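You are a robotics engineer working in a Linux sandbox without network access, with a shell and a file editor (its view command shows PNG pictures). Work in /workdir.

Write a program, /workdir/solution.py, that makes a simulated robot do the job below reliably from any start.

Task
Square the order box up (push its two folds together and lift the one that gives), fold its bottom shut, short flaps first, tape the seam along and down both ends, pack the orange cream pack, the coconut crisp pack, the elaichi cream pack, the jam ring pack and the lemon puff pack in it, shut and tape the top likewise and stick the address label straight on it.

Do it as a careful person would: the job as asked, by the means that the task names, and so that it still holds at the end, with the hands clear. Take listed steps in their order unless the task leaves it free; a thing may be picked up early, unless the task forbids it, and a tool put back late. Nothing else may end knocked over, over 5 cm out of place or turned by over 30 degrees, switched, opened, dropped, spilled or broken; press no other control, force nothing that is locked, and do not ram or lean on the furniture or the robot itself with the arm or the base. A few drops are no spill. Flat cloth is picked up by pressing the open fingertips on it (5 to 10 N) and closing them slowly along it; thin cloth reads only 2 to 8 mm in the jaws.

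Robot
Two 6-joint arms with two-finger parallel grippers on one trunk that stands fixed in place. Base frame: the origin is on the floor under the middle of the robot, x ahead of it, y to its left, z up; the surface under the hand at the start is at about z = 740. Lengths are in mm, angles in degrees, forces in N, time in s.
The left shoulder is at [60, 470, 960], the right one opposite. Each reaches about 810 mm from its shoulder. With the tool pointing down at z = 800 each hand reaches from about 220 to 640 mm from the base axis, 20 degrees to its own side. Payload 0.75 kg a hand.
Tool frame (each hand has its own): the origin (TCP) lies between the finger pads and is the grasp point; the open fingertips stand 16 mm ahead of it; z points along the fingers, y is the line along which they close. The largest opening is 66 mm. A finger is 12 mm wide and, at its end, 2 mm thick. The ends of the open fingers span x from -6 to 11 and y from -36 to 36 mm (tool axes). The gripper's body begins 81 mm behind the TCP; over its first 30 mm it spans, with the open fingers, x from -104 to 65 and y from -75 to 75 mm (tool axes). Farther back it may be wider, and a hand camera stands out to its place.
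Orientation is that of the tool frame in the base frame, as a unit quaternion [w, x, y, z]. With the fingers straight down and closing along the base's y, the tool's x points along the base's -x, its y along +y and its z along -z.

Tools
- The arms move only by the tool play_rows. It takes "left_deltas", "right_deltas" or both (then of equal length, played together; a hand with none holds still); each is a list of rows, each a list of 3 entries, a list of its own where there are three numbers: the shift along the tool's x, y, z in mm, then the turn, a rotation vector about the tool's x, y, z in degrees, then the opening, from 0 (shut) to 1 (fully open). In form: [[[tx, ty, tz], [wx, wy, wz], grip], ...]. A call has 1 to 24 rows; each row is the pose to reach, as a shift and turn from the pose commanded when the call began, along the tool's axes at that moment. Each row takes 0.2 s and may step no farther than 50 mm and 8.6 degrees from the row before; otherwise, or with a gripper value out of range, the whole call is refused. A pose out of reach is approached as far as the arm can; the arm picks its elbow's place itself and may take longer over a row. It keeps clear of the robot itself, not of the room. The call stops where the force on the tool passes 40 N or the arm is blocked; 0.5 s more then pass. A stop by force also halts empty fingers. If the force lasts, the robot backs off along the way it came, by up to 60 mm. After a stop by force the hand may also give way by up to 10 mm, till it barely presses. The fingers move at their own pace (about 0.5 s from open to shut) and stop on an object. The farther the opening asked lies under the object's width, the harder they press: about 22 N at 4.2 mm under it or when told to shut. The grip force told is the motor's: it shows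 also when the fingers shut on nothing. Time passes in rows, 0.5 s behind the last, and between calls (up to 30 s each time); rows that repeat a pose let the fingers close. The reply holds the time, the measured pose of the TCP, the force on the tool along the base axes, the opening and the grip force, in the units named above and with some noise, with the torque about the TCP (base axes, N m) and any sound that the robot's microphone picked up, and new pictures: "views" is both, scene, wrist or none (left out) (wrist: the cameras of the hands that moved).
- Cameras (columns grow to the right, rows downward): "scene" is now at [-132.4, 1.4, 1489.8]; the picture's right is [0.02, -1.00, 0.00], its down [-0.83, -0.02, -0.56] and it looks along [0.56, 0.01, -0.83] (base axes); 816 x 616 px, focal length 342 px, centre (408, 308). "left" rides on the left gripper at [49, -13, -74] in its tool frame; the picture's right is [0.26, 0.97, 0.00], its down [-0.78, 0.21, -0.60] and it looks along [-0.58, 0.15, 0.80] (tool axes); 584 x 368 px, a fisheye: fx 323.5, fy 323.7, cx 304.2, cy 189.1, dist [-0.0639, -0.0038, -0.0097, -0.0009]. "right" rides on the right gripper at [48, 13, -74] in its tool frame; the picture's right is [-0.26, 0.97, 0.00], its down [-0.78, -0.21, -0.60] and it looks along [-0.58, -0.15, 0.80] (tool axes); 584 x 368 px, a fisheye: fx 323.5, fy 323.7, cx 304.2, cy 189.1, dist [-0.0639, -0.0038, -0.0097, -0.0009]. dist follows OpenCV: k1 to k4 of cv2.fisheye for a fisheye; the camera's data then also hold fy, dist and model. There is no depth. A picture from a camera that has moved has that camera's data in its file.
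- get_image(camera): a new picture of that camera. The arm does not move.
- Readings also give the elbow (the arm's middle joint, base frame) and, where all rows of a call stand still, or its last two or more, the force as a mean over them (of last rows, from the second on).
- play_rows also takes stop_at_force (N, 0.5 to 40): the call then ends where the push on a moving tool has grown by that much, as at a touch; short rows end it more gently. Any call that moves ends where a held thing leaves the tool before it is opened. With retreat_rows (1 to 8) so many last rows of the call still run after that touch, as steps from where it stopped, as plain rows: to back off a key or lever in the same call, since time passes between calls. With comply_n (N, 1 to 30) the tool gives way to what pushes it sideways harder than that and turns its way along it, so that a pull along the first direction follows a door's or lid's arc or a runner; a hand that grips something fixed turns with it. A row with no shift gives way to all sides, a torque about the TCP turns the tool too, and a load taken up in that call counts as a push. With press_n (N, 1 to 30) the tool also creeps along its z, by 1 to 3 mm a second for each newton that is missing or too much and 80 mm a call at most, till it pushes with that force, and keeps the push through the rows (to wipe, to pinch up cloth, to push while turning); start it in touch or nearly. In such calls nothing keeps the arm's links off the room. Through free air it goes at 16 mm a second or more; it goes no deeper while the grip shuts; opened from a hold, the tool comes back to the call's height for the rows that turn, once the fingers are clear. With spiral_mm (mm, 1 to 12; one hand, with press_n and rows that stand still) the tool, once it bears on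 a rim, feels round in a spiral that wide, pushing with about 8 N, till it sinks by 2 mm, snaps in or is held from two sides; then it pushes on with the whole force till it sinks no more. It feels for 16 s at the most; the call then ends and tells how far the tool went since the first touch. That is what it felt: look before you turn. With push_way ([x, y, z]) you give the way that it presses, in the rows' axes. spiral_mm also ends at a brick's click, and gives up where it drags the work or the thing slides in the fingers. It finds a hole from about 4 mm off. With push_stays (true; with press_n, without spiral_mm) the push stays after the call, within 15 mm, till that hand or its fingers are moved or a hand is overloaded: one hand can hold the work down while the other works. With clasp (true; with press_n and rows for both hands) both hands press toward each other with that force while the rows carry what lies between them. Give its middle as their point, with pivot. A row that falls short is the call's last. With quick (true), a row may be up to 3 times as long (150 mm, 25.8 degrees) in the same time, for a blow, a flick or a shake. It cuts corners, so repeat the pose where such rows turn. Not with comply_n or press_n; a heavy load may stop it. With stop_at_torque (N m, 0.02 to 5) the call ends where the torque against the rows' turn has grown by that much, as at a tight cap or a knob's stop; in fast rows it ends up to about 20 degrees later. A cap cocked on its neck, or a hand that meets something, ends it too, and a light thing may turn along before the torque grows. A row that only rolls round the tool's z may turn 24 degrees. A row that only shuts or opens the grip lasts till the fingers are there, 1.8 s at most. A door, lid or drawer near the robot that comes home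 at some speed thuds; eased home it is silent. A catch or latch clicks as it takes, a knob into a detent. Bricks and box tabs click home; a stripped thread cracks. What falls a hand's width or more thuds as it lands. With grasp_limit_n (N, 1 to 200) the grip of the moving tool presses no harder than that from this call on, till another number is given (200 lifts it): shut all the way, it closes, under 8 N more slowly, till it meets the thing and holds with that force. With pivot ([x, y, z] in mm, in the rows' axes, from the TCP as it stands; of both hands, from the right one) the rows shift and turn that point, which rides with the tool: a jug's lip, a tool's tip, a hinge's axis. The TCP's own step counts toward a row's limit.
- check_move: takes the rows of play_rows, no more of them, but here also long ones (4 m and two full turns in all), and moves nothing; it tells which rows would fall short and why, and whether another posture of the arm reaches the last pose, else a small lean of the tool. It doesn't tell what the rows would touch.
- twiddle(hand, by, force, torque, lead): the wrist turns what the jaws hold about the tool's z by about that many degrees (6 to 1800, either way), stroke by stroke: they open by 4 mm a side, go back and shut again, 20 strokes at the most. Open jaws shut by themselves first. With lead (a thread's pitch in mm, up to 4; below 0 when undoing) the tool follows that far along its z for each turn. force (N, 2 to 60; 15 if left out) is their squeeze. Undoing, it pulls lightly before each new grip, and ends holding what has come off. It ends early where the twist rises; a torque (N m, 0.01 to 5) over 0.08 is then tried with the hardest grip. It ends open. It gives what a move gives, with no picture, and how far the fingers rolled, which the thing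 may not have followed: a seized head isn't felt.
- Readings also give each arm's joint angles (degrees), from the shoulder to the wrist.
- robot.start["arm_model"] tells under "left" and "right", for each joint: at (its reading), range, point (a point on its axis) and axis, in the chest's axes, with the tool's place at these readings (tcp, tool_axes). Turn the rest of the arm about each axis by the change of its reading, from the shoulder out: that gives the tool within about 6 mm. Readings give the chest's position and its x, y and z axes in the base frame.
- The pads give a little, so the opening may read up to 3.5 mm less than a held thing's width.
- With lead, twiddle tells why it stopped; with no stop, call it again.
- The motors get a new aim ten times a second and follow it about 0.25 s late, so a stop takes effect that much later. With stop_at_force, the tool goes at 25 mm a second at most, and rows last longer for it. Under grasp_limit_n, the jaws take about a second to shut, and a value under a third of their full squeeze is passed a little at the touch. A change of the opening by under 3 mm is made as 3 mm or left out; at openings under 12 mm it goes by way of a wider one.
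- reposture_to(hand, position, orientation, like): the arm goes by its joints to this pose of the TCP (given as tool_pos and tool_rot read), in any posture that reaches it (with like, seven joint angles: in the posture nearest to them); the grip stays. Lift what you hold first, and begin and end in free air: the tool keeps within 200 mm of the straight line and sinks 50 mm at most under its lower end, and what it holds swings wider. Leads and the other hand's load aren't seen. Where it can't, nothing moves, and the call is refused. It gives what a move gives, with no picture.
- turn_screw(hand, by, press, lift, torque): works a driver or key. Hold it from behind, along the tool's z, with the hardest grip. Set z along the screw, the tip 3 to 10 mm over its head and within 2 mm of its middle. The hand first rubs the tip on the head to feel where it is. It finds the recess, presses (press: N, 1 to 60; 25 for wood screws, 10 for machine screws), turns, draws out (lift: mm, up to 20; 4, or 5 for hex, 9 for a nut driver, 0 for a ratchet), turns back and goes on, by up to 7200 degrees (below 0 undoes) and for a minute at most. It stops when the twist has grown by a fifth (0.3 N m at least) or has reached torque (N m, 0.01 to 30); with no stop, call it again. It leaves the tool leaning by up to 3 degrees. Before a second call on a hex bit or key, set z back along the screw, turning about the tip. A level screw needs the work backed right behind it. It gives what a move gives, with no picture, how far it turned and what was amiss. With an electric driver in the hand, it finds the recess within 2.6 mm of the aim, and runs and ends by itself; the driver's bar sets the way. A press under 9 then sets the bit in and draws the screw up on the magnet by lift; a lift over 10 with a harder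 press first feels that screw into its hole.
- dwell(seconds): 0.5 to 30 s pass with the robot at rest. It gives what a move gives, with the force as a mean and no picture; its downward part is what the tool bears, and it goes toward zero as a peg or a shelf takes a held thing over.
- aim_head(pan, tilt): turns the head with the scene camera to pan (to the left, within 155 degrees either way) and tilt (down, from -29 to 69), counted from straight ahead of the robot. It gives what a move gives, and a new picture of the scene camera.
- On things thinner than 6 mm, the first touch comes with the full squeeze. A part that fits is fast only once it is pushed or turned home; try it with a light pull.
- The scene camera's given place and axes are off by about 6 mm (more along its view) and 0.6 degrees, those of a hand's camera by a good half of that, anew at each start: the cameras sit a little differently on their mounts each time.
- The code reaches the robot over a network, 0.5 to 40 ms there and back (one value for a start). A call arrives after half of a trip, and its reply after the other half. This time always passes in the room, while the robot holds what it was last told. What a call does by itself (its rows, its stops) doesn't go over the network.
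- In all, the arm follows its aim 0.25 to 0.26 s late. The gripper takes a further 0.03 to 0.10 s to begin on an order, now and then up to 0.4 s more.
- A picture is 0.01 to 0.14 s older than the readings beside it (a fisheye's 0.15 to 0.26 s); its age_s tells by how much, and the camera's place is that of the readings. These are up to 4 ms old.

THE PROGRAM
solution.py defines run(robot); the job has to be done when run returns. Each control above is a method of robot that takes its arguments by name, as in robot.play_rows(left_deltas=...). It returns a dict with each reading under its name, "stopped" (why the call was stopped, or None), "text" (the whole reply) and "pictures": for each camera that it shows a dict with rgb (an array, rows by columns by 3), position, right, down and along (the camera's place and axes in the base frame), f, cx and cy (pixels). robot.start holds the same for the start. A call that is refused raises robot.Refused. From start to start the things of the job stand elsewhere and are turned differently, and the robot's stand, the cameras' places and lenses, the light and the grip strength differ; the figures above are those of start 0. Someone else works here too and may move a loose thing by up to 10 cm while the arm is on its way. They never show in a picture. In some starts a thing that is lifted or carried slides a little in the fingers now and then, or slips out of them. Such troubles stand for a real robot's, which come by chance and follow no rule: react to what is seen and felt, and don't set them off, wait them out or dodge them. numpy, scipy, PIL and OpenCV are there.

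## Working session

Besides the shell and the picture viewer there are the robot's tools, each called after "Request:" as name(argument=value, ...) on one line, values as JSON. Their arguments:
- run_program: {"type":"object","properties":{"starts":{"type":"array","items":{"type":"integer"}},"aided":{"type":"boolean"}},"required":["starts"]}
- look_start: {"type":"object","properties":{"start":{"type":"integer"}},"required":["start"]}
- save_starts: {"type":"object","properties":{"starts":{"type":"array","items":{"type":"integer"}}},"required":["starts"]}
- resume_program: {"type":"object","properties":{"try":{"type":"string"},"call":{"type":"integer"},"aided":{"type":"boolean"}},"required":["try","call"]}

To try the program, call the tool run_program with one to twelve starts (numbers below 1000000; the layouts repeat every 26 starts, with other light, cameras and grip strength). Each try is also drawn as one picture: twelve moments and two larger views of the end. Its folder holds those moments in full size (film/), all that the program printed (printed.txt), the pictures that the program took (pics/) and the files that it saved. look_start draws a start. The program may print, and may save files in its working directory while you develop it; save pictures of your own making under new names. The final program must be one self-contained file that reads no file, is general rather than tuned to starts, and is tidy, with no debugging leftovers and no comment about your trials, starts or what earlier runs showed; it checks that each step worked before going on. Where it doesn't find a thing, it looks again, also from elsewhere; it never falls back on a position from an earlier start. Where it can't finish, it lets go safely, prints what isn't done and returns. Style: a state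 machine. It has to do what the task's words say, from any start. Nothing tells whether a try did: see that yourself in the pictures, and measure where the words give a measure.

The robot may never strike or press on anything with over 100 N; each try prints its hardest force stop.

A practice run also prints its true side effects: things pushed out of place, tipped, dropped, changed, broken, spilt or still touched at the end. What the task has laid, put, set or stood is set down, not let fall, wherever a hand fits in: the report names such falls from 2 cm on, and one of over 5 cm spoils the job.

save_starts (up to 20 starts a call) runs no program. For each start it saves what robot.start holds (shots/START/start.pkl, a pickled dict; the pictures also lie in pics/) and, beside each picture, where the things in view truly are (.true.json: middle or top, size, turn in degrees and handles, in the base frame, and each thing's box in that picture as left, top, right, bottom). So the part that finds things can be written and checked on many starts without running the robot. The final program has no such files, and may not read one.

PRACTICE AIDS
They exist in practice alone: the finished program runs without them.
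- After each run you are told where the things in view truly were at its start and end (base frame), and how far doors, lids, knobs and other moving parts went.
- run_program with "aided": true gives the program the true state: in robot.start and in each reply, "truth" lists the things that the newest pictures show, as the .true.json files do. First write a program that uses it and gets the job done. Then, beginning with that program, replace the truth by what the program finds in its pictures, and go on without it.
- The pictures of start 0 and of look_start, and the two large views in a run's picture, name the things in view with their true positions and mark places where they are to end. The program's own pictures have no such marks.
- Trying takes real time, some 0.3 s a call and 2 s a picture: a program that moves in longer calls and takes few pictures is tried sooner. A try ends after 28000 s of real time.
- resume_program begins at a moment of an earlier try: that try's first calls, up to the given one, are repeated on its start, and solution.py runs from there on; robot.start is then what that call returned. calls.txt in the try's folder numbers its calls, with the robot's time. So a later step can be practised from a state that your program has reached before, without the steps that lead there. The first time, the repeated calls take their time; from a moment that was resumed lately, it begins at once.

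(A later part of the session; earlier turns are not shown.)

```bash
cd /workdir; sed -n 298,520p src/h_job.py
```

```text
        body, arm = self.body, self.right
        finder = partial(find_roll, others=(self.box.panels, body.blocks['leaflet'].corners))
        spot, first = self.seek('the tape gun', finder)
        body.blocks['gun'] = Block(spot, (300, 300, 200))
        body.grip(arm, 0.92, wait=1)
        spot, view = finder(peek(body, arm, spot, -Z, 380)) or (spot, first)
        p, R = fit_fallen_gun([view, first], spot)
        body.blocks['gun'] = Block(p + R @ ROLL, (100, 100, 54), R)
        if not (self.topple_gun if abs(R[2, 1]) > 0.85 else self.move_gun)(p, R):
            self.pull_gun(p + R @ ROLL + Z * (27 * abs(R[2, 2]) + 55 * np.hypot(*R[2, :2])))
        body.grip(arm, 0.92)
        p, R = arm.goal
        with suppress(Trouble):
            body.glide(arm, arm.solve(p - R[:, 2] * 70, R), 3)
        self.gun_misses = 0
        self.rest(arm)

    def come_to_gun(self, p, R, spots, cost):
        """Brings the hand to the cheapest hold on one of these spots of a fallen gun; None if there is room for none."""
        body, arm, options = self.body, self.right, []
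        for spot in spots:
            for side, slant, tilt in lattice((1, -1), range(-48, 49, 12), range(-45, 46, 15)):
                hold = Pinch(spot, heading(R[:, 0]), side, slant, tilt)
                options += [(cost(hold, q) + abs(tilt) + abs(slant) / 3 + abs(q[3]) / 8 + abs(q[5]) / 20 + max(0, 50 - q[2]), hold, q)
                            for q in postures(arm.shoulder, *hold.at(p + R @ spot + Z * abs(tilt) / 5)) if joint_room(q) > 8]
        for _, hold, q in sorted(options, key=lambda option: option[0]):
            grasp, tool = chain(arm.shoulder, q)[:2]
            if clearance(body, arm, q) > 0 and postures(arm.shoulder, grasp - tool[:, 2] * 75, tool):
                body.blocks['gun'] = Block(p, GUN_SIZE, R)
                travel(body, arm, arm.solve(grasp - tool[:, 2] * 75, tool, q))
                body.glide(arm, q, 4)
                return hold
        return None

    def pull_gun(self, top):
        """Presses the fingertips on top of the roll, where nothing else of the gun is in reach, and slides it nearer."""
        body, arm, sink = self.body, self.right, -12.0
        start = top - unit((top - arm.shoulder) * (1, 1, 0)) * 20
        spots = np.linspace(start, np.append(GUN_REFUGE.p[:2], start[2]), 7)
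        body.grip(arm, 0.3, wait=1)
        reach(body, arm, [on_roll(arm, spot) for spot in (start + Z * 60, *spots)])
        for spot in (*[start] * 5, *spots):
            body.go(arm, on_roll(arm, spot - Z * sink, 9), step=10, wait=1)
            sink = np.clip(sink - np.clip(arm.lag[2], -5, 5), -15, 15)
        body.lift_off(arm, Z * 30)

    def topple_gun(self, p, R):
        """Pushes a gun that stands on its edge over, away from what is near it and roll up if there is the choice."""
        def cost(hold, q):
            landing = (p + R @ ROLL - R[:, 2] * np.sign(hold.spot[2]) * 90) * (1, 1, 0) + Z * GUN_LEVEL
            room = min(self.body.blocks[key].distance(landing) for key in ('box', 'feeder'))
            return 5 * max(0, 60 - room) - hold.spot[2] / 2 + np.linalg.norm(landing - GUN_REFUGE.p) / 2

        arm = self.right
        self.body.grip(arm, 0, wait=1)
        hold = self.come_to_gun(p, R, [ROLL + R[2] * 42 + Z * side for side in (55, -55)], cost)
        if hold:
            self.carry_pinched(hold, hold, arm.goal[0] + arm.goal[1] @ PINCH - R[:, 2] * hold.spot[2] * 1.3, 3)
        return hold

    def move_gun(self, p, R):
        """Pinches the handle and takes the gun to the refuge, through the air if it has to be turned."""
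        def lifts(hold, q):
            turned = R[2, 2] < 0 or abs(wrap(hold.yaw - GUN_REFUGE.yaw)) > 90
            return turned and hold.spot[0] < -90 and abs(hold.tilt) < 20 and arm.torque(q)[1] < MOST_TORQUE - 2.3

        body, arm = self.body, self.right
        hold = self.come_to_gun(p, R, PINCH_SPOTS, lambda hold, q: hold.spot[0] / 5 - 60 * lifts(hold, q))
        if hold is None:
            return None
        lifting = lifts(hold, arm.goal_q)
        body.grip(arm, 0, wait=4)
        if arm.opening < 12:
            body.grip(arm, 0.92)
            raise Trouble('the tape gun is not in the jaws')
        arm.hold('handle', 4.5 if lifting else 1.5, PINCH, PINCH)
        try:
            self.rehang_gun(hold, np.sign(R[2, 2])) if lifting else self.drag_gun(hold)
        finally:
            arm.hold(None)
        body.blocks['gun'] = Block(GUN_REFUGE.p, GUN_SIZE, GUN_REFUGE.axes)
        return hold

    def carry_pinched(self, start, end, point, legs):
        """Takes the hand from one hold to another along a straight line to a point."""
        arm = self.right
        origin = arm.goal[0] + arm.goal[1] @ PINCH
        for part in np.linspace(0, 1, legs + 1)[1:]:
            self.body.swing(arm, arm.solve(*start.towards(end, part).at(origin + (point - origin) * part)))

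    def drag_gun(self, hold):
        """Slides the gun to the refuge, end for end if that is the shorter turn."""
        yaw = hold.yaw + wrap(GUN_REFUGE.yaw - hold.yaw, 180)
        ahead = turn(Z * yaw)[:, 0]
        end = replace(hold, yaw=yaw, slant=12 * (np.sign(ahead[0]) + hold.side), tilt=0)
        self.carry_pinched(hold, hold, self.right.goal[0] + self.right.goal[1] @ PINCH + Z * 12, 1)
        self.carry_pinched(hold, end, GUN_REFUGE.p + ahead * hold.spot[0] + Z * 20, 8)
        self.carry_pinched(end, end, GUN_REFUGE.p + ahead * hold.spot[0] + Z * 4, 1)

    def rehang_gun(self, hold, face):
        """Lifts the gun by its handle till it hangs, swings its far end outwards and lets that trail till it lies roll up."""
        body, arm, length = self.body, self.right, 153 - hold.spot[0]
        over, upright = GUN_REFUGE.p + Z * (length + 15), replace(hold, tilt=0)
        grasp = arm.goal[0] + arm.goal[1] @ PINCH
        tops = [np.append((grasp + (over - grasp) * part)[:2], over[2]) for part in np.linspace(0, 1, 11)]
        top = next((top for top in tops if np.linalg.norm(top - (HAND + 9) * upright.at(top)[1][:, 2] - arm.shoulder) < 560), over)
        self.carry_pinched(hold, upright, top, 6)
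        end = replace(upright, yaw=GUN_REFUGE.yaw, side=hold.side * face, slant=-20)
        for pose, legs in ((replace(upright, slant=0), 3), (end, 4)):
            body.glide(arm, arm.solve(*pose.at(over), vec(0, 0, 90, 0, 90, 0)), legs)
        rest = GUN_REFUGE.p + GUN_REFUGE.axes @ hold.spot
        for angle in range(15, 91, 15):
            point = (rest + GUN_REFUGE.axes[:, 0] * (length * (1 - sind(angle)) + 50 * (1 - angle / 90))
                     + Z * (length * cosd(angle) - 26 * (1 - sind(angle)) + 25 * (angle < 30)))
            slant = np.interp(angle, (30, 75), (38, 12 + 12 * end.side))
            body.glide(arm, arm.solve(*replace(end, slant=slant).at(point)), 1 + (angle < 30))

    def hold_gun(self, seat):
        self.gun_seat, (middle, axes) = seat, gun_in_hand(*seat)
        corners = np.vstack([lattice((-153, -100, -40), (-30, -5), (-20, 20)), lattice((-20, 34, 90), (-48, 8, 62), (-29, 29)),
                             lattice((125, 153), (-62, -22), (-29, 29))])
        self.right.hold('gun', 4.5, middle + axes @ (25 * X), middle + axes @ ROLLER, middle + corners @ axes.T, -axes[:, 2])

    def gun_pose(self, seat):
        (p, R), (middle, axes) = self.right.pose, gun_in_hand(*seat)
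        return p + R @ middle, R @ axes

    def gun_sag(self, view):
        """How far the roll of the gun, just lifted, has stayed behind the hand."""
        def pose(values):
            return self.gun.p + Z * (56 - values[0]), self.gun.axes

        return Silhouette(view, GUN_SHAPE, *pose([10]), 0.5).fit(pose, vec(12))[0][0]

    def see_gun_in_hand(self):
        """Measures how the gun sits in the jaws."""
        def pose(values):
            return self.gun_pose(GUN_SEAT + (values[0], values[1], 0, values[2]))

        (slant, ahead, up), share = Silhouette(self.body.look(), HELD_GUN_SHAPE, *pose(FREE), 0.5).fit(pose, vec(4, 4, 2))
        if share < 0.1 or self.right.opening < 12 or slant > 12 or abs(up) > 16:
            raise Trouble('the tape gun has slipped')
        self.hold_gun(GUN_SEAT + (slant, ahead - np.clip(ahead, -5, 13), 0, up))

    def see_roller(self):
        """Measures the box, and how the gun has turned in the jaws, after a push."""
        view = self.body.look()
        self.expect(EdgeMap(view).settle(self.box))
        slant, _ = find_roller(view, lambda slant, aside: self.gun_pose(self.gun_seat + (slant, aside / 6, aside, 0)))
        self.hold_gun(self.gun_seat + (slant, 0, 0, 0))

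    def put_gun(self, place):
        body, arm = self.body, self.right
        if self.gun_hangs:
            self.turn_gun(hanging=False)
        p, R = on_handle(place)
        q = max(postures(arm.shoulder, p + Z * 25, R), key=joint_room, default=None)
        carry(body, arm, arm.solve(p + Z * 70, R, q))
        body.glide(arm, q, 2)
        for height in (14, 8, 5, 3):
            body.glide(arm, arm.solve(p + Z * height, R), 1)
            if arm.force[2] > 5:
                break
        arm.hold(None)
        self.gun, body.blocks['gun'] = place, Block(place.p, GUN_SIZE, place.axes)
        body.grip(arm, 0.75)
        body.glide(arm, arm.solve(p + Z * 90, R), 3)

    def put_gun_aside(self):
        if self.right.holds == 'gun':
            if self.right.opening > 12:
                self.put_gun(GUN_PARK if self.gun_hangs else self.gun)
            self.right.hold(None)
            self.gun_hangs = False
            self.rest(self.right)

    def turn_gun(self, hanging):
        """Turns the gun roller down, or back level, without its weight twisting it sideways in the jaws."""
        arm, self.gun_hangs = self.right, True
        stations = [(vec(530, -450, 925), turn(Z * yaw) @ frame(-Z, Y)) for yaw in (GUN_PARK.yaw, self.box.yaw - 270)]
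        for p, R in (stations + [self.roller(-165, 50, -15)[:2]])[::1 if hanging else -1]:
            carry(self.body, arm, arm.solve(p, R, vec(0, 0, 90, 0, 90, 0)))
        self.gun_hangs = hanging

    def roller(self, spot, height, slope, wall=0.0, down=0.0):
        """The pose that puts the gun's roller over the seam, pushing on an end wall or downwards."""
        (along, across), arm = self.box.level_axes, self.right
        point = self.box.lid + along * spot + across * 0.6 * wall + Z * (height + 2)
        for angle in slope + np.sign(20 - slope) * np.arange(0, 20, 2):
            ahead, aside = lean(along, angle), -along * cosd(angle) + Z * sind(angle)
            R = np.column_stack([ahead, aside, np.cross(ahead, aside)]) @ gun_in_hand(*self.gun_seat)[1].T
            pose = touch(point, R, arm.contact, 0, along * wall - Z * down)
            if np.linalg.norm(pose[0] - HAND * R[:, 2] - arm.shoulder) < 590:
                break
        return pose

    def roll_tape(self, *keys):
        """Rolls the gun through these roller poses, keeping up a downward push; tells whether it got to the last."""
        arm, sink = self.right, 0.0
        for key in keys:
            p, R, grip, push = self.roller(*key)
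            for _ in range(4):
                self.body.go(arm, (p - Z * sink * (push[2] < 0), R, grip, push), step=8, wait=1)
                if push[2] == 0:
                    break
                if np.hypot(*arm.lag[:2]) > 14:         # the roller has left the lid or run against something
                    self.body.lift_off(arm, arm.lag, arm.lag + Z * 50)
                    return False
                before, sink = sink, np.clip(sink - np.clip(arm.lag[2], -5, 5), -12, 15)
                if sink < before + 2:
                    break
        return True

    # ---- states

    def survey(self):
        body = self.body
        body.call('aim_head', pan=0, tilt=52)
        for arm in body.arms:
            body.swing(arm, REST[arm.name])
        views = [body.look()]
        for arm in body.arms:
            for q in SURVEY[arm.name]:
```

```bash
cd /workdir; sed -n 520,735p src/h_job.py
```

```text
            for q in SURVEY[arm.name]:
                body.swing(arm, vec(*q))
                views.append(body.look(arm))
            body.swing(arm, REST[arm.name])
        for name, arm in (('scene', None), ('left', self.left), ('right', self.right)):
            body.gains[name] = white_balance([view for view in views if view.arm is arm])
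        calibrate(body, views, self.seek('the label', find_label).p)
        self.label = self.seek('the label', find_label)
        body.blocks['feeder'] = Block(self.label.p + vec(14, 0, -37), (145, 110, 76))
        body.blocks['leaflet'] = Block(self.label.p + vec(160, 330, 45), (180, 480, 240))
        self.see_box()
        self.see_gun()
        self.gun_home = self.gun
        self.pack_homes = {name: self.see_pack(name) for name in PACKS}
        return self.park_gun

    def park_gun(self):
        self.take_gun()
        self.put_gun(GUN_PARK)
        self.rest(self.right)
        self.see_gun()
        if np.linalg.norm(self.gun.p - GUN_PARK.p) > 60:
            raise Trouble('the tape gun is still in the way')
        return self.square_up

    def see_shear(self):
        box = self.see_box(*(replace(self.box, shear=shear) for shear in (2, 15, 27, 39, 51, 63, 76, 90)))
        for reach_degrees in (12, 4):
            box = self.edges.settle(self.edges.fit_shear(box, np.clip(box.shear + np.linspace(-1, 1, 9) * reach_degrees, 2, 135)))
        self.expect(box)
        return box

    def open_box(self, box):
        """Pushes the folds together, lifts the right one till the walls stand upright, and lets the box sink half way back."""
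        body, along = self.body, box.level_axes[0]
        force = 21 + min(2 * self.attempt, 6)
        keys = [(2, force), (5, force), (10, force), (20, 15), (30, 10), (40, 6), (55, 4), (70, 4), (85, 4), (100, 3)]
        keys = [key for key in keys if key[0] > box.shear - 12]
        beside, touching = (on_folds(box, keys[0][0], 0, gap) for gap in (14, 0))
        self.approach_both([raised(pose, Z * 60) for pose in beside], beside, *sweep(partial(on_folds, box), keys))
        body.both([raised(pose, Z * 10) for pose in beside], step=15)
        body.both(*[(left[:3] + (-2 * Z,), right) for left, right in (beside, touching)], step=5)
        for before, (shear, force) in zip(keys[:1] + keys, keys):
            body.both(*sweep(partial(on_folds, box), [before, (shear, force)]), step=12, wait=2 * (shear < 15))
            if (self.left.lag - self.right.lag) @ along > 20 or self.right.felt @ along < force - 10:
                break
        body.call('dwell', seconds=8)
        back = sweep(partial(on_folds, box), [(shear, 0, 0), (min(shear, 35), 0, 10)], 12)
        body.both(*back, [raised(pose, Z * 90 + side * along * 20) for pose, side in zip(back[-1], (1, -1))], step=12)
        self.expect(replace(box, shear=45))
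        self.rest()
        if self.see_shear().shear < 22:
            raise Trouble('the fold does not give')

    def set_creases(self, box):
        """Bends the half open box well past square, so that it springs back to square."""
        body, along = self.body, box.level_axes[0]

        def hands(shear, force, gap=0.0):
            return on_folds(box, shear, min(force, 3), gap / 2)[0], on_ridge(box, shear, force, gap, gap / 8)

        start, beside = box.shear, hands(box.shear, 0, 32)
        raising = sweep(hands, [(start, 2), ((start + 95) / 2, 3), (95, 6)], 6)
        bending = sweep(partial(on_ridge, box), [(95, 10), (105, 7), (115, 5), (135, 4)])
        self.approach({self.left: [raised(beside[0], Z * 60), beside[0], *(pair[0] for pair in raising)],
                       self.right: [raised(beside[1], Z * 50), beside[1], *(pair[1] for pair in raising), *bending]})
        body.both(beside, step=15)
        body.both(hands(start, 0), *raising, hands(95, 10), step=10)
        body.lift_off(self.left, along * 20 + Z * 20, along * 170 + Z * 150)
        body.go(self.right, *bending, step=10)
        body.call('dwell', seconds=min(15 + 5 * self.attempt, 30))
        body.go(self.right, *sweep(partial(on_ridge, box), [(135, 4), (105, 5), (90, 5)], 8), step=10)
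        body.go(self.right, on_ridge(box, 90), on_ridge(box, 90, 0, 20, 8), step=5)
        body.go(self.right, on_ridge(box, 90, 0, 30, 80))
        self.expect(replace(box, shear=90))
        self.rest()

    def square_up(self):
        if self.see_shear().shear < 60:
            self.place_box(FLAT_SITE, 20, 4)
        if self.box.shear < 22:
            self.open_box(self.box)
        if self.box.shear < 82:
            self.set_creases(self.box)
        if self.see_shear().shear < 82:
            raise Trouble(f'the box has sprung back to {self.box.shear:.0f} degrees')
        self.done('square the box up')
        return self.stand_bottom_up

    def stand_bottom_up(self):
        if self.see_box(replace(self.box, roll=BOTTOM_UP)).roll == LYING:
            self.roll_box(BOTTOM_UP, ROLL_SITE)
            self.rest()
            if self.see_box(replace(self.box, roll=LYING)).roll == LYING:
                raise Trouble('the box has not turned')
        self.expect(replace(self.box, shear=90))
        return self.shut_flaps

    def shut_flaps(self):
        body = self.body
        self.see_box(*(self.box.ajar if self.attempt else ()))
        self.place_box(*((FOLD_SITES[self.box.end], 10, 3) if self.box.flaps == OPEN else (FOLD_SITES['top'], 16, 4)))
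        if self.box.end == 'top' and max(self.box.flaps[::2]) < 35:
            self.pin_short_flaps(self.box)
        else:
            if min(self.box.flaps[1::2]) < 78:
                self.bend_short_flaps(self.box)
            self.start_long_flaps(self.box)
        box = self.box
        body.both(*sweep(partial(on_long_flaps, box), LONG_FOLD[2:]), step=10)
        body.call('dwell', seconds=10)
        body.go(self.left, on_long_flap(box, -1, 90, 15))
        self.left.hold('flaps')
        along, across = box.level_axes
        body.lift_off(self.right, Z * 30 + (across - along) * 10, Z * 70 + (across - along) * 40)
        self.expect(replace(box, **{box.end: SHUT}))
        self.rest(self.right)
        box = self.see_box(*box.ajar)
        ajar = self.edges.fit_flaps(box, (0, 2), range(30, 96, 3))
        if box.flaps != SHUT or (self.edges.rate(ajar) > self.edges.rate(box) + 8 and min(ajar.flaps) < 82):
            self.left.hold(None)
            raise Trouble('the long flaps have not gone down')
        self.bare = [up_first_end, onto_seam, along_seam, down_last_end]
        return self.tape_seam

    def bend_short_flaps(self, box):
        """Bends both short flaps of the empty box well past shut, so that they stay."""
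        def short(*values):
            return [on_short_flap(box, side, *values) for side in (1, -1)]

        way = sweep(short, [(0, 0, 90, 25), *SHORT_FOLD, *OVERBEND])
        self.approach_both(short(0, 0, 90, 25), *way)
        self.body.both(*way, step=10)
        self.body.call('dwell', seconds=20)
        self.body.both(*[short(*key) for key in SHORT_RETURN], step=15)
        self.expect(replace(box, bottom=(0, 88, 0, 88)))
        self.rest()
        self.see_box()
        self.expect(self.edges.settle(self.edges.fit_flaps(self.box, (1, 3), range(-12, 150, 3))))
        if min(self.box.flaps[1::2]) < 78:
            raise Trouble('a short flap has sprung back')

    def start_long_flaps(self, box):
        beside, way = on_long_flaps(box, 0, 0, 0, 17), sweep(partial(on_long_flaps, box), LONG_FOLD)
        self.approach_both([raised(pose, Z * 40) for pose in beside], beside, *way)
        self.body.both(beside)
        self.body.both(on_long_flaps(box, 0), *way[:10], step=10)

    def pin_short_flaps(self, box):
        """The packs are under the right short flap, so the right hand keeps it down till a long flap is over it."""
        body, left, right = self.body, self.left, self.right
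        along = box.level_axes[0]
        folding = [(0, 0, 90, 25), *SHORT_FOLD]
        way = sweep(lambda *values: (on_short_flap(box, 1, *values), pinning_short_flap(box, *values)), folding)
        bend = sweep(partial(on_short_flap, box, 1), [SHORT_FOLD[-1], *OVERBEND])
        self.approach({left: [on_short_flap(box, 1, *folding[0]), *(pair[0] for pair in way), *bend],
                       right: [pinning_short_flap(box, *folding[0]), *(pair[1] for pair in way)]})
        body.both(*way, step=10)
        body.go(left, *bend, step=10)
        body.go(right, pinning_short_flap(box, 90, 6, 35), pinning_short_flap(box, 94, 16, 35), step=7)
        body.call('dwell', seconds=12)
        body.go(left, *[on_short_flap(box, 1, *key) for key in SHORT_RETURN], step=15)
        self.expect(replace(box, top=(0, 88, 0, 90)))
        self.start_long_flap(left, -1, FOLD_BY_PIN)
        body.lift_off(right, Z * 25 - along * 10, Z * 110 - along * 70)
        self.expect(EdgeMap(body.look()).search(replace(box, top=(52, 88, 0, 88)), 24, 9))     # the push may have shifted the box
        self.start_long_flap(right, 1, LONG_FOLD[:3])

    def start_long_flap(self, arm, side, keys):
        body, pose = self.body, partial(on_long_flap, self.box, side)
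        beside, way = pose(*keys[0], gap=17), [pose(*keys[0]), *sweep(pose, keys)]
        body.grip(arm, beside[2], wait=1)
        reach(body, arm, [raised(beside, Z * 40), beside, *way, *sweep(pose, LONG_FOLD[2:])])
        body.go(arm, beside)
        body.go(arm, *way, step=10)

    def hold_box(self):
        """Presses the left hand on the far edge of the lid, unless it is there; tape must hold the flaps down by now."""
        body, arm, box = self.body, self.left, self.box
        if arm.holds is None:
            self.approach({arm: [beside_seam(box, gap=60), beside_seam(box)]})
        elif arm.grip > 0.5:
            body.lift_off(arm, Z * 20)
        else:
            return
        body.go(arm, beside_seam(box, gap=25))
        body.go(arm, beside_seam(box), beside_seam(box, 18), step=10)
        arm.hold('flaps')

    def release_flaps(self):
        if self.left.holds == 'flaps':
            self.left.hold(None)
            self.body.lift_off(self.left, Z * 50)
        self.rest(self.left)

    def lay_tape(self, stretch, rips):
        """Lays a stretch if it is still bare, a second time if too little tape is heard to come off; tells if it caught."""
        for again in (0, 1):
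            hover, *keys = stretch(8 + 2 * again)
            self.roll_tape(hover)
            if stretch is up_first_end:
                self.see_gun_in_hand()
            elif stretch is not down_last_end:
                self.see_roller()
            if stretch not in self.bare:
                return True
            if stretch is up_first_end and onto_seam not in self.bare:      # too low a start catches on the other seam's tape
                keys = [(spot, max(height, -24), *more) for spot, height, *more in keys]
            if stretch is onto_seam:                    # the push on the first end has twisted the roller back
                keys = [(spot + 11 * (up_first_end in self.bare) + 8 * again, *more) for spot, *more in keys]
            self.body.heard = ''
            if stretch is down_last_end:
                edge = self.touch_last_end((-5, 5)[(self.attempt + again) % 2], 8 + 2 * again)
                keys = [(spot, edge + height, *more) for spot, height, *more in keys]
            if self.roll_tape(*keys) and self.body.heard.count('rip') >= rips:
                return True
```

```bash
cd /workdir; cat src/f_things.py; cat tap.py | head -230
```

```text
# --------------------------------------------------- seeing the other things

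WOOD = vec(150, 119, 85)
# Hue from and to, saturation from and to, and brightness from and to, once the wood looks like WOOD.
COLOURS = {'red': (-20, 9, 0.5, 1, 35, 999), 'tape': (18, 40, 0.58, 1, 45, 999), 'orange': (4, 34, 0.68, 1, 70, 999),
           'yellow': (43, 85, 0.5, 1, 45, 999), 'green': (95, 140, 0.35, 1, 60, 999), 'tray': (140, 175, 0.3, 1, 25, 130),
           'white': (-180, 180, 0, 0.22, 135, 999), 'steel': (-180, 180, 0, 0.25, 0, 999), 'robot': (-180, 180, 0, 0.35, 0, 85)}
PACKS = {'orange cream pack': 'orange', 'coconut crisp pack': 'white', 'elaichi cream pack': 'green',
         'jam ring pack': 'red', 'lemon puff pack': 'yellow'}


def circle(radius, count=16):
    angles = np.arange(count) * 360 / count
    return radius * np.column_stack([cosd(angles), sind(angles), 0 * angles])


def cylinder(centre, radius, low, high):
    return np.vstack([circle(radius) + (*centre, z) for z in (low, high)])


# Shapes are lists of a colour and the corners of a convex part. The gun's x runs from its handle to its roll.
PACK_SHAPE = np.vstack([cylinder((0, 0), 23, -52, 52)[:, ::-1], lattice((-67, 67), (-23, 23), [0])])
LABEL_SHAPE = [('white', lattice((-57, 57), (-38, 38), [0]))]
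HANDLE, ROLL, ROLLER = vec(-93, -17.5, 2), vec(34, 7.5, 0), vec(141.5, -50.5, 0)
GUN_SHAPE = [('tape', cylinder(ROLL[:2], 55, -22, 26)), ('red', cylinder(ROLL[:2], 37, 26, 27)),
             ('red', lattice((-153, -33), (-28, -7), (-16, 20)))]
HELD_GUN_SHAPE = [('tape', np.vstack([cylinder(ROLLER[:2], 12, -22, 26), cylinder((27, -46), 1, -22, 26)])),
                  GUN_SHAPE[0], GUN_SHAPE[2]]
PLATE = vec((-40, -34, -28), (-40, 22, -28), (66, 23, -28), (144, -48, -28), (136, -57, -28))
WHOLE_GUN_SHAPE = [*GUN_SHAPE, HELD_GUN_SHAPE[0], ('red', cylinder(ROLL[:2], 37, -23, -22)),
                   ('steel', np.vstack([PLATE, cylinder(ROLL[:2], 10, -29, -28)]))]
GUN_POINTS = np.vstack([points for _, points in WHOLE_GUN_SHAPE])
GUN_RESTS = ((0, 0), (7, 90), (-3, 180), (-21, 270), (49, 270))  # the pitches and rolls at which it comes to rest
GUN_SIZE = vec(310, 125, 60)
GUN_LEVEL, PACK_LEVEL = TABLE + 28, TABLE + 24


@dataclass(frozen=True)
class Place:
    p: np.ndarray
    yaw: float

    @property
    def axes(self):
        return turn(Z * self.yaw)


def white_balance(views):
    """The gains that give the table's wood its usual colour in one camera's pictures."""
    spots, logs = lattice(range(280, 900, 8), range(-550, 600, 8), [TABLE]), []
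    for view in views:
        pixels = np.rint(view.pixel(spots)).astype(int)
        ahead = (spots - view.p) @ view.R[:, 2] > 0.6 * np.linalg.norm(spots - view.p, axis=1)
        columns, rows = pixels[ahead & (pixels >= 0).all(1) & (pixels < view.rgb.shape[1::-1]).all(1)].T
        logs.append(np.log(view.rgb[rows, columns] + 1.0))
    red, green, blue = np.vstack(logs).T
    wood = (red - blue > 0.25) & (np.abs(red - green - 0.27) < 0.23) & (np.abs(red - 4.65) < 0.85)
    if wood.sum() < 200:
        raise Trouble('a camera does not show the table')
    return WOOD / np.exp(np.median(red[wood]) - vec(0, np.median((red - green)[wood]), np.median((red - blue)[wood])))


def coloured(view, colour):
    """1 where a picture has this colour and 0 elsewhere."""
    hsv = cv2.cvtColor(cv2.GaussianBlur((view.rgb * view.gains).astype(np.float32), (0, 0), 0.6), cv2.COLOR_RGB2HSV)
    hsv[..., 0] = wrap(hsv[..., 0])
    limits = np.reshape(COLOURS[colour], (3, 2))
    return ((hsv >= limits[:, 0]) & (hsv <= limits[:, 1])).all(2).astype(np.float32)


def without(view, *solids):
    """A picture with convex solids, given by their corners, blacked out."""
    view = copy(view)
    view.rgb = view.rgb.copy()
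    for corners in solids:
        cv2.fillConvexPoly(view.rgb, cv2.convexHull(np.rint(view.pixel(corners.reshape(-1, 3))).astype(np.int32)), (0, 0, 0))
    return view


def sample(view, image, points):
    """A picture's values at a grid of points of the room."""
    pixels = view.pixel(points).astype(np.float32)
    return cv2.remap(image, pixels[..., 0], pixels[..., 1], cv2.INTER_LINEAR)


def level_grid(low, high, z, pitch):
    xs, ys = np.meshgrid(np.arange(low[0], high[0], pitch), np.arange(low[1], high[1], pitch), indexing='ij')
    return np.dstack([xs, ys, np.full(xs.shape, float(z))])


def best_bar(grid, mask, length, width, yaws=range(0, 180, 6)):
    """Where on a level grid a bar of this size holds most of a mask, with little of it round about."""
    pitch = grid[1, 0, 0] - grid[0, 0, 0]
    offsets = level_grid(*np.outer((-1, 1), (1, 1)) * (pitch * (int(length * 0.75 / pitch) + 5)) + [[0], [1]], 0, pitch)
    found = []
    for yaw in yaws:
        over = (np.abs(offsets @ turn(Z * yaw))[..., :2] - (length / 2, width / 2)).max(2)
        inside, ring = over < 0, (over > 3) & (over < 18)
        response = cv2.filter2D(mask, -1, inside / inside.sum() - ring / ring.sum(), borderType=cv2.BORDER_CONSTANT)
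        found.append((response.max(), yaw, response.argmax()))
    share, yaw, index = max(found)
    return Place(grid.reshape(-1, 3)[index], yaw), share


class Silhouette:
    """Rates how well a coloured shape covers its colours in a picture; the robot may hide parts of it."""

    def __init__(self, view, shape, p, R, miss=1.0, margin=45):
        self.view, self.shape = view, shape
        pixels = view.pixel(p + np.vstack([points for _, points in shape]) @ R.T)
        size = np.linalg.norm(p - view.p) / view.focal[0]
        self.corner, self.zoom = pixels.min(0) - margin / size, size * np.sqrt(65 / margin)
        self.size = np.clip((np.ptp(pixels, axis=0) + 2 * margin / size) * self.zoom, 8, 600).astype(int)
        self.crop = np.column_stack([np.eye(2), -self.corner]) * self.zoom
        seen = 1 - coloured(view, 'robot')
        gains = [(coloured(view, colour) * (1 + miss) - miss) * seen for colour, _ in shape]
        self.gains = [cv2.warpAffine(gain, self.crop, self.size.tolist()) for gain in gains]

    def cover(self, p, R):
        """The summed agreement and the area of the shape at this pose."""
        parts = np.zeros(self.size[::-1], np.uint8)
        placed = [p + points @ R.T for _, points in self.shape]
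        for i in np.argsort([-np.linalg.norm(points.mean(0) - self.view.p) for points in placed]).tolist():
            pixels = (self.view.pixel(placed[i]) - self.corner) * self.zoom
            cv2.fillConvexPoly(parts, cv2.convexHull(np.rint(pixels * 16).astype(np.int32)), i + 1, cv2.LINE_8, 4)
        return sum(gain[parts == i + 1].sum() for i, gain in enumerate(self.gains)), max(1, np.count_nonzero(parts))

    def fit(self, pose, steps, *others):
        """The parameters of pose() that fit this and other pictures best, sought from zero on, and the share that agrees."""
        def cover(values):
            return np.sum([each.cover(*pose(values)) for each in (self, *others)], axis=0)

        best, scale = np.zeros(len(steps)), 1.0
        score, area = cover(best)
        moves = np.array([move for move in np.ndindex((3,) * len(steps)) if 0 < np.count_nonzero(np.subtract(move, 1)) < 3])
        for _ in range(60):
            tries = best + (moves - 1) * steps * scale
            covers = np.array([cover(values) for values in tries])
            pick = covers[:, 0].argmax()
            if covers[pick, 0] > score:
                best, (score, area) = tries[pick], covers[pick]
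            elif scale < 0.1:
                break
            else:
                scale /= 2
        return best, score / area


def fit_place(view, shape, place, miss=1.0):
    """Refines where a level thing lies; also gives the share of it that has the right colours."""
    found, share = Silhouette(view, shape, place.p, place.axes, miss).fit(
        lambda v: (place.p + place.axes @ (v[0], v[1], 0), turn(Z * (place.yaw + v[2]))), vec(6, 6, 4))
    return Place(place.p + place.axes @ (found[0], found[1], 0), place.yaw + found[2]), share


def find_label(view, low=(520, -330), high=(850, 0), level=LABEL_LEVEL, yaw=0):
    """The label lying level, on its feeder unless told otherwise, or None."""
    grid = level_grid(low, high, level, 2.0)
    place, share = best_bar(grid, sample(view, coloured(view, 'white'), grid), 114, 76, yaw + np.arange(-45, 45, 5))
    return fit_place(view, LABEL_SHAPE, place, 0.3)[0] if share > 0.4 else None


def find_gun(view, low=(200, -720), high=(900, 300)):
    """The tape gun lying on the table with its roll up, or None."""
    grid = level_grid(low, high, GUN_LEVEL + 26, 3.0)
    radius = np.linalg.norm(level_grid((-57, -57), (58, 58), 0, 3.0), axis=2)
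    core, rim = (cv2.filter2D(sample(view, coloured(view, colour), grid), -1, spot / spot.sum())
                 for colour, spot in (('red', radius < 35), ('tape', np.abs(radius - 47) < 8)))
    if (core * rim).max() < 0.15:
        return None
    roll, red = grid.reshape(-1, 3)[(core * rim).argmax()] - Z * 26, coloured(view, 'red')
    handles = [roll + (lattice(range(-150, -35, 5), (-24, -17, -10), [0]) - ROLL) @ turn(Z * yaw).T
               for yaw in range(-180, 180, 3)]
    yaw = 3 * cv2.blur(sample(view, red, np.array(handles)).mean(1), (1, 5)).argmax() - 180
    place, share = fit_place(view, GUN_SHAPE, Place(roll - turn(Z * yaw) @ ROLL, yaw))
    return place if share > 0.3 else None


def fallen_gun(x, y, yaw, pitch, roll):
    """The position and axes of a gun that touches the table with its lowest point and has its roll over x, y."""
    R = turn(Z * yaw) @ turn(Y * pitch) @ turn(X * roll)
    return np.append((x, y) - (R @ ROLL)[:2], TABLE - (GUN_POINTS @ R[2]).min()), R


def find_roll(view, others):
    """Roughly where the roll of a fallen gun is, by its tape with the red handle near it, and the picture; or None."""
    view, grid = without(view, *others), level_grid((200, -700), (900, 200), GUN_LEVEL + 15, 6.0)
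    tape, red = (cv2.blur(sample(view, coloured(view, colour), grid), (size, size)) for colour, size in (('tape', 13), ('red', 55)))
    rating = tape * np.minimum(red / 0.005, 1)
    return (grid.reshape(-1, 3)[rating.argmax()], view) if rating.max() > 0.2 else None


def fit_fallen_gun(views, spot):
    """The position and axes of a gun that lies on a face or an edge, or leans on something, with its tape at a spot."""
    def seed(anchor, *angles):
        p, R = fallen_gun(0, 0, *angles)
        anchor = p + R @ anchor
        return vec(*(views[0].on_level(views[0].pixel(spot), anchor[2]) - anchor)[:2], *angles)

    def agreement(values):
        return sum(each.cover(*fallen_gun(*values))[0] for each in (first, *others))

    def fit(pitch, roll, leaning):
        seeds = (seed(anchor, yaw, pitch, roll) for yaw in range(0, 360, 12) for anchor in (ROLL, (ROLL + ROLLER) / 2))
        values, steps = max(seeds, key=agreement), vec(8, 8, 8, 8 * leaning, 12 * leaning)
        values = values + first.fit(lambda change: fallen_gun(*(values + change)), steps, *others)[0]
        return agreement(values) * (0.88 if leaning else 1) * (np.linalg.norm(values[:2] - spot[:2]) < 100), values

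    first, *others = (Silhouette(view, WHOLE_GUN_SHAPE, spot, np.eye(3), 0.3, 150) for view in views)
    fits = [fit(*angles, False) for angles in GUN_RESTS] + [fit(35, roll, True) for roll in range(0, 360, 90)]
    return fallen_gun(*max(fits, key=lambda found: found[0])[1])


def find_roller(view, pose):
    """The slant and the sideways shift with which pose() puts the roller's black end face on a dark spot; else zeros."""
    face = ROLLER + 27 * Z + np.vstack([circle(3, 8), circle(8, 8)])
    tries = lattice(np.arange(-9, 9.1, 0.4), range(-36, 37, 3), [0])[:, :2]
    poses, red = [pose(*values) for values in tries], np.log(view.rgb[..., 0].astype(np.float32) + 8)
    inner, middle, outer = (sample(view, red, np.array([p + (face + Z * side) @ R.T for p, R in poses])).mean(1)
                            for side in (-8, 0, 8))
    contrast = np.minimum(inner, outer) - middle - ((tries / (30, 100)) ** 2).sum(1)
    return tries[contrast.argmax()] * (contrast.max() > 0.2)


def find_pack(view, name, low, high, level=PACK_LEVEL, keep_off=()):
    """A pack lying on this level outside the given blocks, or None."""
    grid = level_grid(low, high, level, 3.0)
    mask = sample(view, coloured(view, PACKS[name]), grid)
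    for block in keep_off:
        mask[block.distance(grid) < 20] = 0
    place, share = best_bar(grid, mask, 135, 52)
    return fit_place(view, [(PACKS[name], PACK_SHAPE)], place, 0.1)[0] if share > 0.2 else None


def taped(view, spots, across):
    """For each spot of a seam, whether there is tape on both its sides; hidden spots count as taped."""
    bright, warm, _ = chroma(view)
    grid = spots[:, None] + np.outer((-48, -42, 42, 48, -9, -6, 6, 9), across)
    bright, warm, hidden = (sample(view, image, grid) for image in (bright, warm, coloured(view, 'robot')))
    card = hidden[:, :4] < 0.1
    if not card.any():
        return np.ones(len(spots), bool)
    tape = (warm - np.median(warm[:, :4][card]) > 0.2) | (bright - np.median(bright[:, :4][card]) > 0.3)
    return (tape | (cv2.dilate(hidden, np.ones((3, 3))) > 0.1))[:, 4:].reshape(-1, 2, 2).any(2).all(1)
"""development tap around the robot: log, pictures, truth, snapshots"""
import os,sys,pickle,builtins,time
os.environ.setdefault('OMP_NUM_THREADS','1')
from lib import *
np.set_printoptions(precision=1,suppress=True,linewidth=220)
_out=[None]
def say(*a):
    builtins.print(*a,file=_out[0] or sys.stdout,flush=True)
class Tap:
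    def __init__(s,robot,n=0):
        _out[0]=open('out.txt','w'); s.robot=robot; s.Refused=robot.Refused; s.start=robot.start; s.n=n; s.truth={}; s.now={}; s.log=open('log.pkl','wb'); s.take('start',{},robot.start)
    def take(s,name,k,r):
        if r.get('truth'): s.now={t['name'].replace('order box ',''):t for t in r['truth']}; s.truth.update(s.now)
        for c,d in (r.get('pictures') or {}).items():
            os.makedirs('p',exist_ok=True); cv2.imwrite(f'p/{s.n:03d}_{c}.png',d['rgb'][...,::-1])
        s.reply=r; s.t=r.get('time',getattr(s,'t',0) if 't' in s.__dict__ else 0)
        rr={a:b for a,b in r.items() if a not in('pictures','text')}; rr['pictures']={c:{a:b for a,b in d.items() if a!='rgb'} for c,d in (r.get('pictures') or {}).items()}
        pickle.dump(dict(n=s.n,name=name,k=k,r=rr),s.log); s.log.flush()
    def __getattr__(s,name):
        def f(**k):
            try: r=getattr(s.robot,name)(**k)
            except s.Refused as e: say('REFUSED',name,e,I(k.get('like',[]))); raise
            s.n+=1; s.take(name,k,r); return r
        return f
def readlog(run):
    f=open(f'/workdir/runs/{run}/log.pkl','rb'); L=[]
    while True:
        try: L.append(pickle.load(f))
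        except EOFError: return L
SHOWQ=[False]
def I(v): return '('+' '.join(str(int(round(x))) for x in v)+')'
def armstr(a):
    p,R=a.pose; return f'{a.name[0].upper()}{I(p)} lag{I(a.lag)} push{I(a.felt)} F{I(a.force)} o{a.opening:.0f}'+(f' q{I(a.q)}' if SHOWQ[0] else '')
def extra(r):
    return {k:v for k,v in r.items() if k not in('text','pictures','truth','time','stopped','taken','arm_model') and not k.startswith(('left_','right_','chest','head')) and 'joints allow' not in k and 'stops so' not in k} or ''
VERB=[True]
_calls=[None]
def note(*a):
    if _calls[0] is None: _calls[0]=open('calls.log','w')
    builtins.print(*a,file=_calls[0],flush=True)
def where():
    import traceback
    return '/'.join(f'{t.name}:{t.lineno}' for t in traceback.extract_stack() if t.filename.endswith('lib.py') and t.name not in('run','move','go','both','_play','call','travel','reach','swing','<listcomp>','grip'))[-70:]
JOB=[None]
def tbox(job):
    try:
        b,e=truth_box(job.body.robot.now,job.box); return (bs(b) if b else '')+(f' e{e:.0f}' if 5<e<99 else '')+(f" tilt{job.body.robot.now['order box']['tilt']:.0f}" if 'order box' in job.body.robot.now and b and b.roll==90 else '')
    except Exception as x: return 'box?'
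def tthing(job,key):
    for n,t in job.body.robot.now.items():
        if key in n and 'tray' not in n and 'feeder' not in n: return f"{I(t.get('centre') or t.get('middle') or t.get('top'))} yaw{t.get('yaw',0):.1f} tilt{t.get('tilt',0):.0f}"
    return '?'
def troller(job):
    """the true roller in the true box's frame (along, across, over the lid)"""
    try:
        T=job.body.robot.now; g=[t for n,t in T.items() if 'gun' in n][0]; b=truth_box(T,job.box)[0]; c=np.array(g['centre']); h=np.array(g['handles'][0])
        A=job.right.pose[1]@gun_in_hand(*job.gun_seat)[1]; want=unit(h-c); have=A@unit(vec(-93,-17.5,0)); A=turn(np.degrees(np.cross(have,want)))@A
        return 'TR'+I((c+A@ROLLER-b.lid)@turn(Z*b.yaw))+f' box({b.x:.0f} {b.y:.0f} {b.yaw:.0f})'
    except Exception as x: return 'TR?'
def tseat(job):
    try:
        g=[t for n,t in job.body.robot.now.items() if 'gun' in n][0]; c=np.array(g['centre']); h=np.array(g['handles'][0]); p,R=job.right.pose; A=R@gun_in_hand(35,0,0,0)[1]
        for _ in range(3): A=turn(np.degrees(np.cross(A@unit(vec(-93,-17.5,0)),unit(h-c))))@A
        u=(R.T@A)[:,0]; return I([np.degrees(np.arctan2(u[2],-u[0])),*(A.T@(c-p)-GUN_GRASP)])+f'tw{np.degrees(np.arcsin(u[1])):.0f}'
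    except Exception: return '?'
def save_job(job,state):
    t=job.body.robot; e=job.__dict__.pop('edges',None); job.body.robot=None; os.makedirs('snap',exist_ok=True)
    pickle.dump((job,state),open(f'snap/{t.n}.pkl','wb')); job.body.robot=t; job.edges=e
class Halt(BaseException): pass
UNTIL=[None]; MAXTROUBLE=[99]
STATES=[]
def _wrap():
    import lib,functools
    play,swing,look=Body._play,Body.swing,Body.look
    def _play(s,plans):
        try: play(s,plans)
        finally: note(s.robot.n,where(),' | '.join(armstr(a) for a in plans),(s.robot.reply['stopped'] or '')[:90],extra(s.robot.reply),(troller(JOB[0]) if JOB[0].right.holds=='gun' else tbox(JOB[0])) if JOB[0] and s.robot.now else '')
    def _swing(s,arm,q,*a,**k):
        try: swing(s,arm,q,*a,**k)
        finally: note(s.robot.n,where(),'swing',arm.name[0].upper()+I(arm.pose[0]),'q'+I(arm.q),(s.robot.reply['stopped'] or '')[:90],extra(s.robot.reply))
    def _look(s,arm=None):
        v=look(s,arm); v.n=s.robot.n; d={k:x for k,x in v.__dict__.items() if k not in('rgb','arm')}; d['name']=arm.name if arm else 'scene'; d['truth']=s.robot.now
        os.makedirs('p',exist_ok=True)
        if JOB[0]: d['box']=JOB[0].box
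        pickle.dump(d,open(f'p/{v.n:03d}_{d["name"]}.pkl','wb')); note(v.n,where(),'look',d['name'])
        return v
    Body._play,Body.swing,Body.look=_play,_swing,_look
    lib.print=lambda *a:(say('  !!',JOB[0].body.robot.n,*a),builtins.print(*a))
    def after(name,text):
        f=getattr(Job,name)
        @functools.wraps(f)
        def g(s,*a,**k):
            r=f(s,*a,**k); say('   ',s.body.robot.n,name,text(s,r,*a)); return r
        setattr(Job,name,g)
    fp=lib.fit_place
    def fit_place(view,shape,place,*a):
        r=fp(view,shape,place,*a)
        if JOB[0] and getattr(view,'arm',None) and not DRY[0]: say('     ',JOB[0].body.robot.n,'fit',shape[0][0],I(r[0].p),f'{r[0].yaw:.0f} share {r[1]:.2f} off',I((r[0].p-place.p)@place.axes))
        return r
    lib.fit_place=fit_place
    after('see_box',lambda s,r,*a:f'{bs(s.box)} c{s.edges.clarity(s.box):.2f} T{tbox(s)}' if not DRY[0] else '')
    after('start_long_flap',lambda s,r,*a:f'{bs(s.box)} T{tbox(s)}')
    after('see_shear',lambda s,r,*a:f'{bs(s.box)}')
    after('see_gun',lambda s,r:f'{I(s.gun.p)} {s.gun.yaw:.1f} T{tthing(s,"gun")}')
    after('see_pack',lambda s,r,n:f'{n} {I(r.p)} {r.yaw:.1f} T{tthing(s,n)}')
    after('see_gun_in_hand',lambda s,r:f'seat{s.gun_seat} T{tseat(s)} {I((s.right.pose[0]+s.right.pose[1]@s.right.contact-s.box.lid)@turn(Z*s.box.yaw))} {troller(s)}')
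    after('gun_sag',lambda s,r,*a:f'{r:.0f} T{tseat(s)}')
    after('see_roller',lambda s,r:f'seat{s.gun_seat} T{tseat(s)} {I((s.right.pose[0]+s.right.pose[1]@s.right.contact-s.box.lid)@turn(Z*s.box.yaw))} {troller(s)}')
    after('roll_tape',lambda s,r,*a:f'{I(a[-1])} {r} rips {s.body.heard.count("rip")} {s.body.heard.count("snap")*"SNAP"} {armstr(s.right)} {troller(s)}')
    for name in Job.STATES if hasattr(Job,'STATES') else [n for n,f in vars(Job).items() if callable(f) and f.__code__.co_firstlineno>=Job.survey.__code__.co_firstlineno and f.__code__.co_argcount==1 and ('return self.' in __import__('inspect').getsource(f) or n=='return_gun') and not n.startswith('see_')]:
        def make(f,name):
            @functools.wraps(f)
            def g(s):
                key=(name,len(s.to_do)); s.tries[key]-=1; save_job(s,name); s.tries[key]+=1
                say(f'== {s.body.robot.n} {name} try{s.attempt} t={s.body.robot.t:.0f} real={time.time()-T0:.0f}',tbox(s) if s.body.robot.now else '')
                if UNTIL[0] and UNTIL[0](s,name): raise Halt
                try: return f(s)
                except Trouble as e:
                    import traceback
                    say('  !! at','/'.join(f'{t.name}:{t.lineno}' for t in traceback.extract_tb(e.__traceback__) if t.filename.endswith('lib.py')))
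                    MAXTROUBLE[0]-=1
                    if MAXTROUBLE[0]<0: say('  !!',s.body.robot.n,e); raise Halt
                    raise
            return g
        setattr(Job,name,make(getattr(Job,name),name)); STATES.append(name)
DRY=[False]; T0=time.time()
_wrap()
def dev(robot,run=None,n=0,until=None,troubles=99,state=None,before=None):
    """runs the job, from a snapshot if one is named"""
    if run:
        job,name=pickle.load(open(f'/workdir/runs/{run}/snap/{n}.pkl','rb')); job.body.robot=Tap(robot,n)
    else: job,name=Job(Tap(robot)),None
    if not hasattr(job,'pack_homes'): job.pack_homes=pickle.load(open(min(__import__('glob').glob(f'/workdir/runs/{run}/snap/[1-9]*.pkl'),key=lambda f:int(f.split('/')[-1][:-4])),'rb'))[0].packs; job.pack_rise=13
    if not hasattr(job,'bare'): job.bare=[up_first_end, onto_seam, along_seam, down_last_end]
    JOB[0]=job; MAXTROUBLE[0]=troubles
    UNTIL[0]=(lambda s,name:name==until) if isinstance(until,str) else until
    name=state or name
    try:
        if before: before(job)
        job.run(name and getattr(job,name))
    except Halt:
        say('HALT',job.body.robot.n)
        if not DRY[0]: job.body.look()
    except Exception:
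        import traceback; say(traceback.format_exc()[-1500:])
    say('END',job.body.robot.n,f't={job.body.robot.t:.0f} real={time.time()-T0:.0f}')
    return job
def loadview(f):
    f=f[:-4] if f[-4]=='.' else f
    v=View.__new__(View); v.__dict__.update(pickle.load(open(f+'.pkl','rb'))); v.rgb=cv2.imread(f+'.png')[...,::-1].copy(); v.arm=None; return v
def angles(b):
    T=b.robot.now
    say('   ANG',' '.join(f"{''.join(w[0] for w in n.split())}={t['now']:.3g}" for n,t in sorted(T.items()) if 'now' in t),'| box',*[T.get('order box',{}).get(k) for k in('centre','yaw','tilt')])
def tell(b,*names):
    for n,t in b.robot.now.items():
        if any(k in n for k in names): say('   T',n,{k:v for k,v in t.items() if k not in('name','box','moves','shut_open')})
def save(f,im): cv2.imwrite(f,np.ascontiguousarray(im[...,::-1]))
def tip(p,R,g=None,f=None): return (p-TIP*R[:,2],R,g,f)
def lookpose(arm,target,direction,dist,up=Z):
    s=-arm.side; cam=vec(48.5,13*s,-74); al=unit([-0.58,-0.15*s,0.8]); dn=unit([-0.78,-0.21*s,-0.6])
    R=frame(direction,up)@frame(al,dn).T
    return np.array(target)-unit(direction)*dist-R@cam,R
def best(arm,p,R):
    qs=[q for q in postures(arm.shoulder,p,R) if joint_room(q)>4]
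    if not qs: raise Trouble(f'no posture {p}')
    return max(qs,key=lambda q:q[4])
def ortho(v,o,ex,ey,xr,yr,s=2.0,grid=20):
    xs=np.arange(xr[0],xr[1],1/s); ys=np.arange(yr[0],yr[1],1/s)
    u=v.pixel(o+xs[None,:,None]*ex+ys[:,None,None]*ey).astype(np.float32); im=cv2.remap(v.rgb,u[...,0],u[...,1],cv2.INTER_CUBIC)
    if grid:
        gx=range(int(np.ceil(xr[0]/grid))*grid,int(xr[1]),grid); gy=range(int(np.ceil(yr[0]/grid))*grid,int(yr[1]),grid)
        for x in gx:
            for y in gy: cv2.circle(im,(int((x-xr[0])*s),int((y-yr[0])*s)),1,(0,255,255),-1)
            if x%(2*grid)==0: cv2.putText(im,str(x),(int((x-xr[0])*s)-8,10),0,0.35,(0,255,255),1)
        for y in gy:
            if y%(2*grid)==0: cv2.putText(im,str(y),(0,int((y-yr[0])*s)+4),0,0.35,(0,255,255),1)
    return im
FRONT=[1]
def true_box(b,T=None):
    """centre and axes (length, width, height) of the squared box from the truth"""
    T=T or b.robot.now; P=[];Q=[]
    S={'front':vec(0,-1,0),'back':vec(0,1,0),'left':vec(1,0,0),'right':vec(-1,0,0)}
    for n,t in T.items():
        w=n.split(); c=t.get('centre') or t.get('middle')
        if n=='order box': w=['front','wall']
        if w[0] not in S or c is None: continue
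        s=S[w[0]]; long=s[1]!=0; p=s*(92 if long else 132)
        if w[-1]=='flap':
            a=t['now']; u=Z*(1 if w[1]=='top' else -1); p=s*(90 if long else 130)+u*(53 if long else 49)+46*(u*cosd(a)-s*sind(a))+2*(s*cosd(a)+u*sind(a))
        P.append(p); Q.append(c)
        if n=='order box' and len([m for m in T if 'wall' in m or 'flap' in m])<4 and abs(c[2]-795)<20 and t['tilt']<5:
            u=turn(Z*t['yaw'])[:,0]*FRONT[0]; P+=[p+X*100,p-X*100,p+Z*50]; Q+=[np.array(c)+u*100,np.array(c)-u*100,np.array(c)+Z*50]
    P=np.array(P); Q=np.array(Q,float); u,_,vt=np.linalg.svd((Q-Q.mean(0)).T@(P-P.mean(0))); R=u@np.diag([1,1,np.linalg.det(u@vt)])@vt
    p=Q.mean(0)-R@P.mean(0); return p,R,np.abs(P@R.T+p-Q).max()
def boxstr(b):
    T=b.robot.now
    try: p,R,e=true_box(b); s=f'box{I(p)} l{heading(R[:,0]):.0f}/{np.degrees(np.arcsin(R[2,0])):.0f} w/{np.degrees(np.arcsin(R[2,1])):.0f} h/{np.degrees(np.arcsin(R[2,2])):.0f} e{e:.0f}'
    except Exception as x: s='box?'
    return s+' '+' '.join(f"{''.join(w[0] for w in n.split())}={t['now']:.0f}" for n,t in sorted(T.items()) if 'now' in t and (abs(t['now'])>1.5) and n!='back wall')
def show(b,t='',*arms): say(b.robot.n,t,*[armstr(a) for a in arms],boxstr(b))
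def truth_box(T,old=None):
    """Box record from a truth dict"""
    T={n.replace('order box ',''):t for n,t in T.items()}; N=('front','left','back','right')
    sh=[T[k]['now'] if k!='back wall' else 180-T[k]['now'] for k in('left wall','right wall','back wall') if k in T]
    fl={e:tuple(T.get(f'{n} {e} flap',{}).get('now',getattr(old,e)[i] if old else 0) for i,n in enumerate(N)) for e in('bottom','top')}
    sh=sh[0] if sh else (old.shear if old else 90); best=None
    for roll in(0,90,180,270):
        m=Box(0,0,0,roll,sh,**fl); P=[];Q=[]
        for i,n in enumerate(N):
            for k,j in((f'{n} wall' if i else 'order box',i),(f'{n} bottom flap',4+2*i),(f'{n} top flap',5+2*i)):
                if k in T: P.append(m.panels[j].mean(0)); Q.append(T[k].get('centre') or T[k]['middle'])
        if len(P)<2: return None,99
        P=np.array(P); Q=np.array(Q,float); a=(P-P.mean(0))[:,:2]@[1,1j]; c=(Q-Q.mean(0))[:,:2]@[1,1j]; yaw=np.degrees(np.angle((c*a.conj()).sum()))
        R=turn(Z*yaw); t=Q.mean(0)-R@P.mean(0); e=np.abs(P@R.T+t*(1,1,0)-Q).max()
        if best is None or e<best[1]: best=(replace(m,x=t[0],y=t[1],yaw=yaw),e)
    return best
def bs(b): return f'[{b.x:.1f} {b.y:.1f} yaw{b.yaw:.1f} r{b.roll} s{b.shear:.0f} b{I(b.bottom)} t{I(b.top)}]' if b else 'None'
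def draw_box(v,box,s=3,col=(0,255,255)):
    u=v.pixel(box.panels.reshape(-1,3)); a=np.maximum(u.min(0).astype(int)-15,0); c=u.max(0).astype(int)+15
    im=cv2.resize(v.rgb[a[1]:c[1],a[0]:c[0]],None,fx=s,fy=s,interpolation=cv2.INTER_CUBIC)
    for p in (v.pixel(box.edges(v.p).mean(1))-a+.5)*s-.5: cv2.circle(im,tuple(np.rint(p).astype(int).tolist()),1,col,-1)
    return im
def sheet(ims,cols,h,f='/workdir/tmp/m.png',names=None):
    ims=[cv2.resize(i,(int(i.shape[1]*h/i.shape[0]),h),interpolation=cv2.INTER_AREA) for i in ims]; w=max(i.shape[1] for i in ims); out=np.zeros((h*((len(ims)-1)//cols+1),w*cols,3),np.uint8)
    for k,i in enumerate(ims):
        out[k//cols*h:k//cols*h+h,k%cols*w:k%cols*w+i.shape[1]]=i
        if names: cv2.putText(out,str(names[k]),(k%cols*w+2,k//cols*h+12),0,.45,(255,255,0),1)
    save(f,out)
def view010(s):
    L=readlog(f'010_start{s}'); e=[e for e in L if e['n']==2][0]['r']; d=dict(e['pictures']['scene']); d['rgb']=cv2.imread(f'/workdir/runs/010_start{s}/p/002_scene.png')[...,::-1].copy()
```

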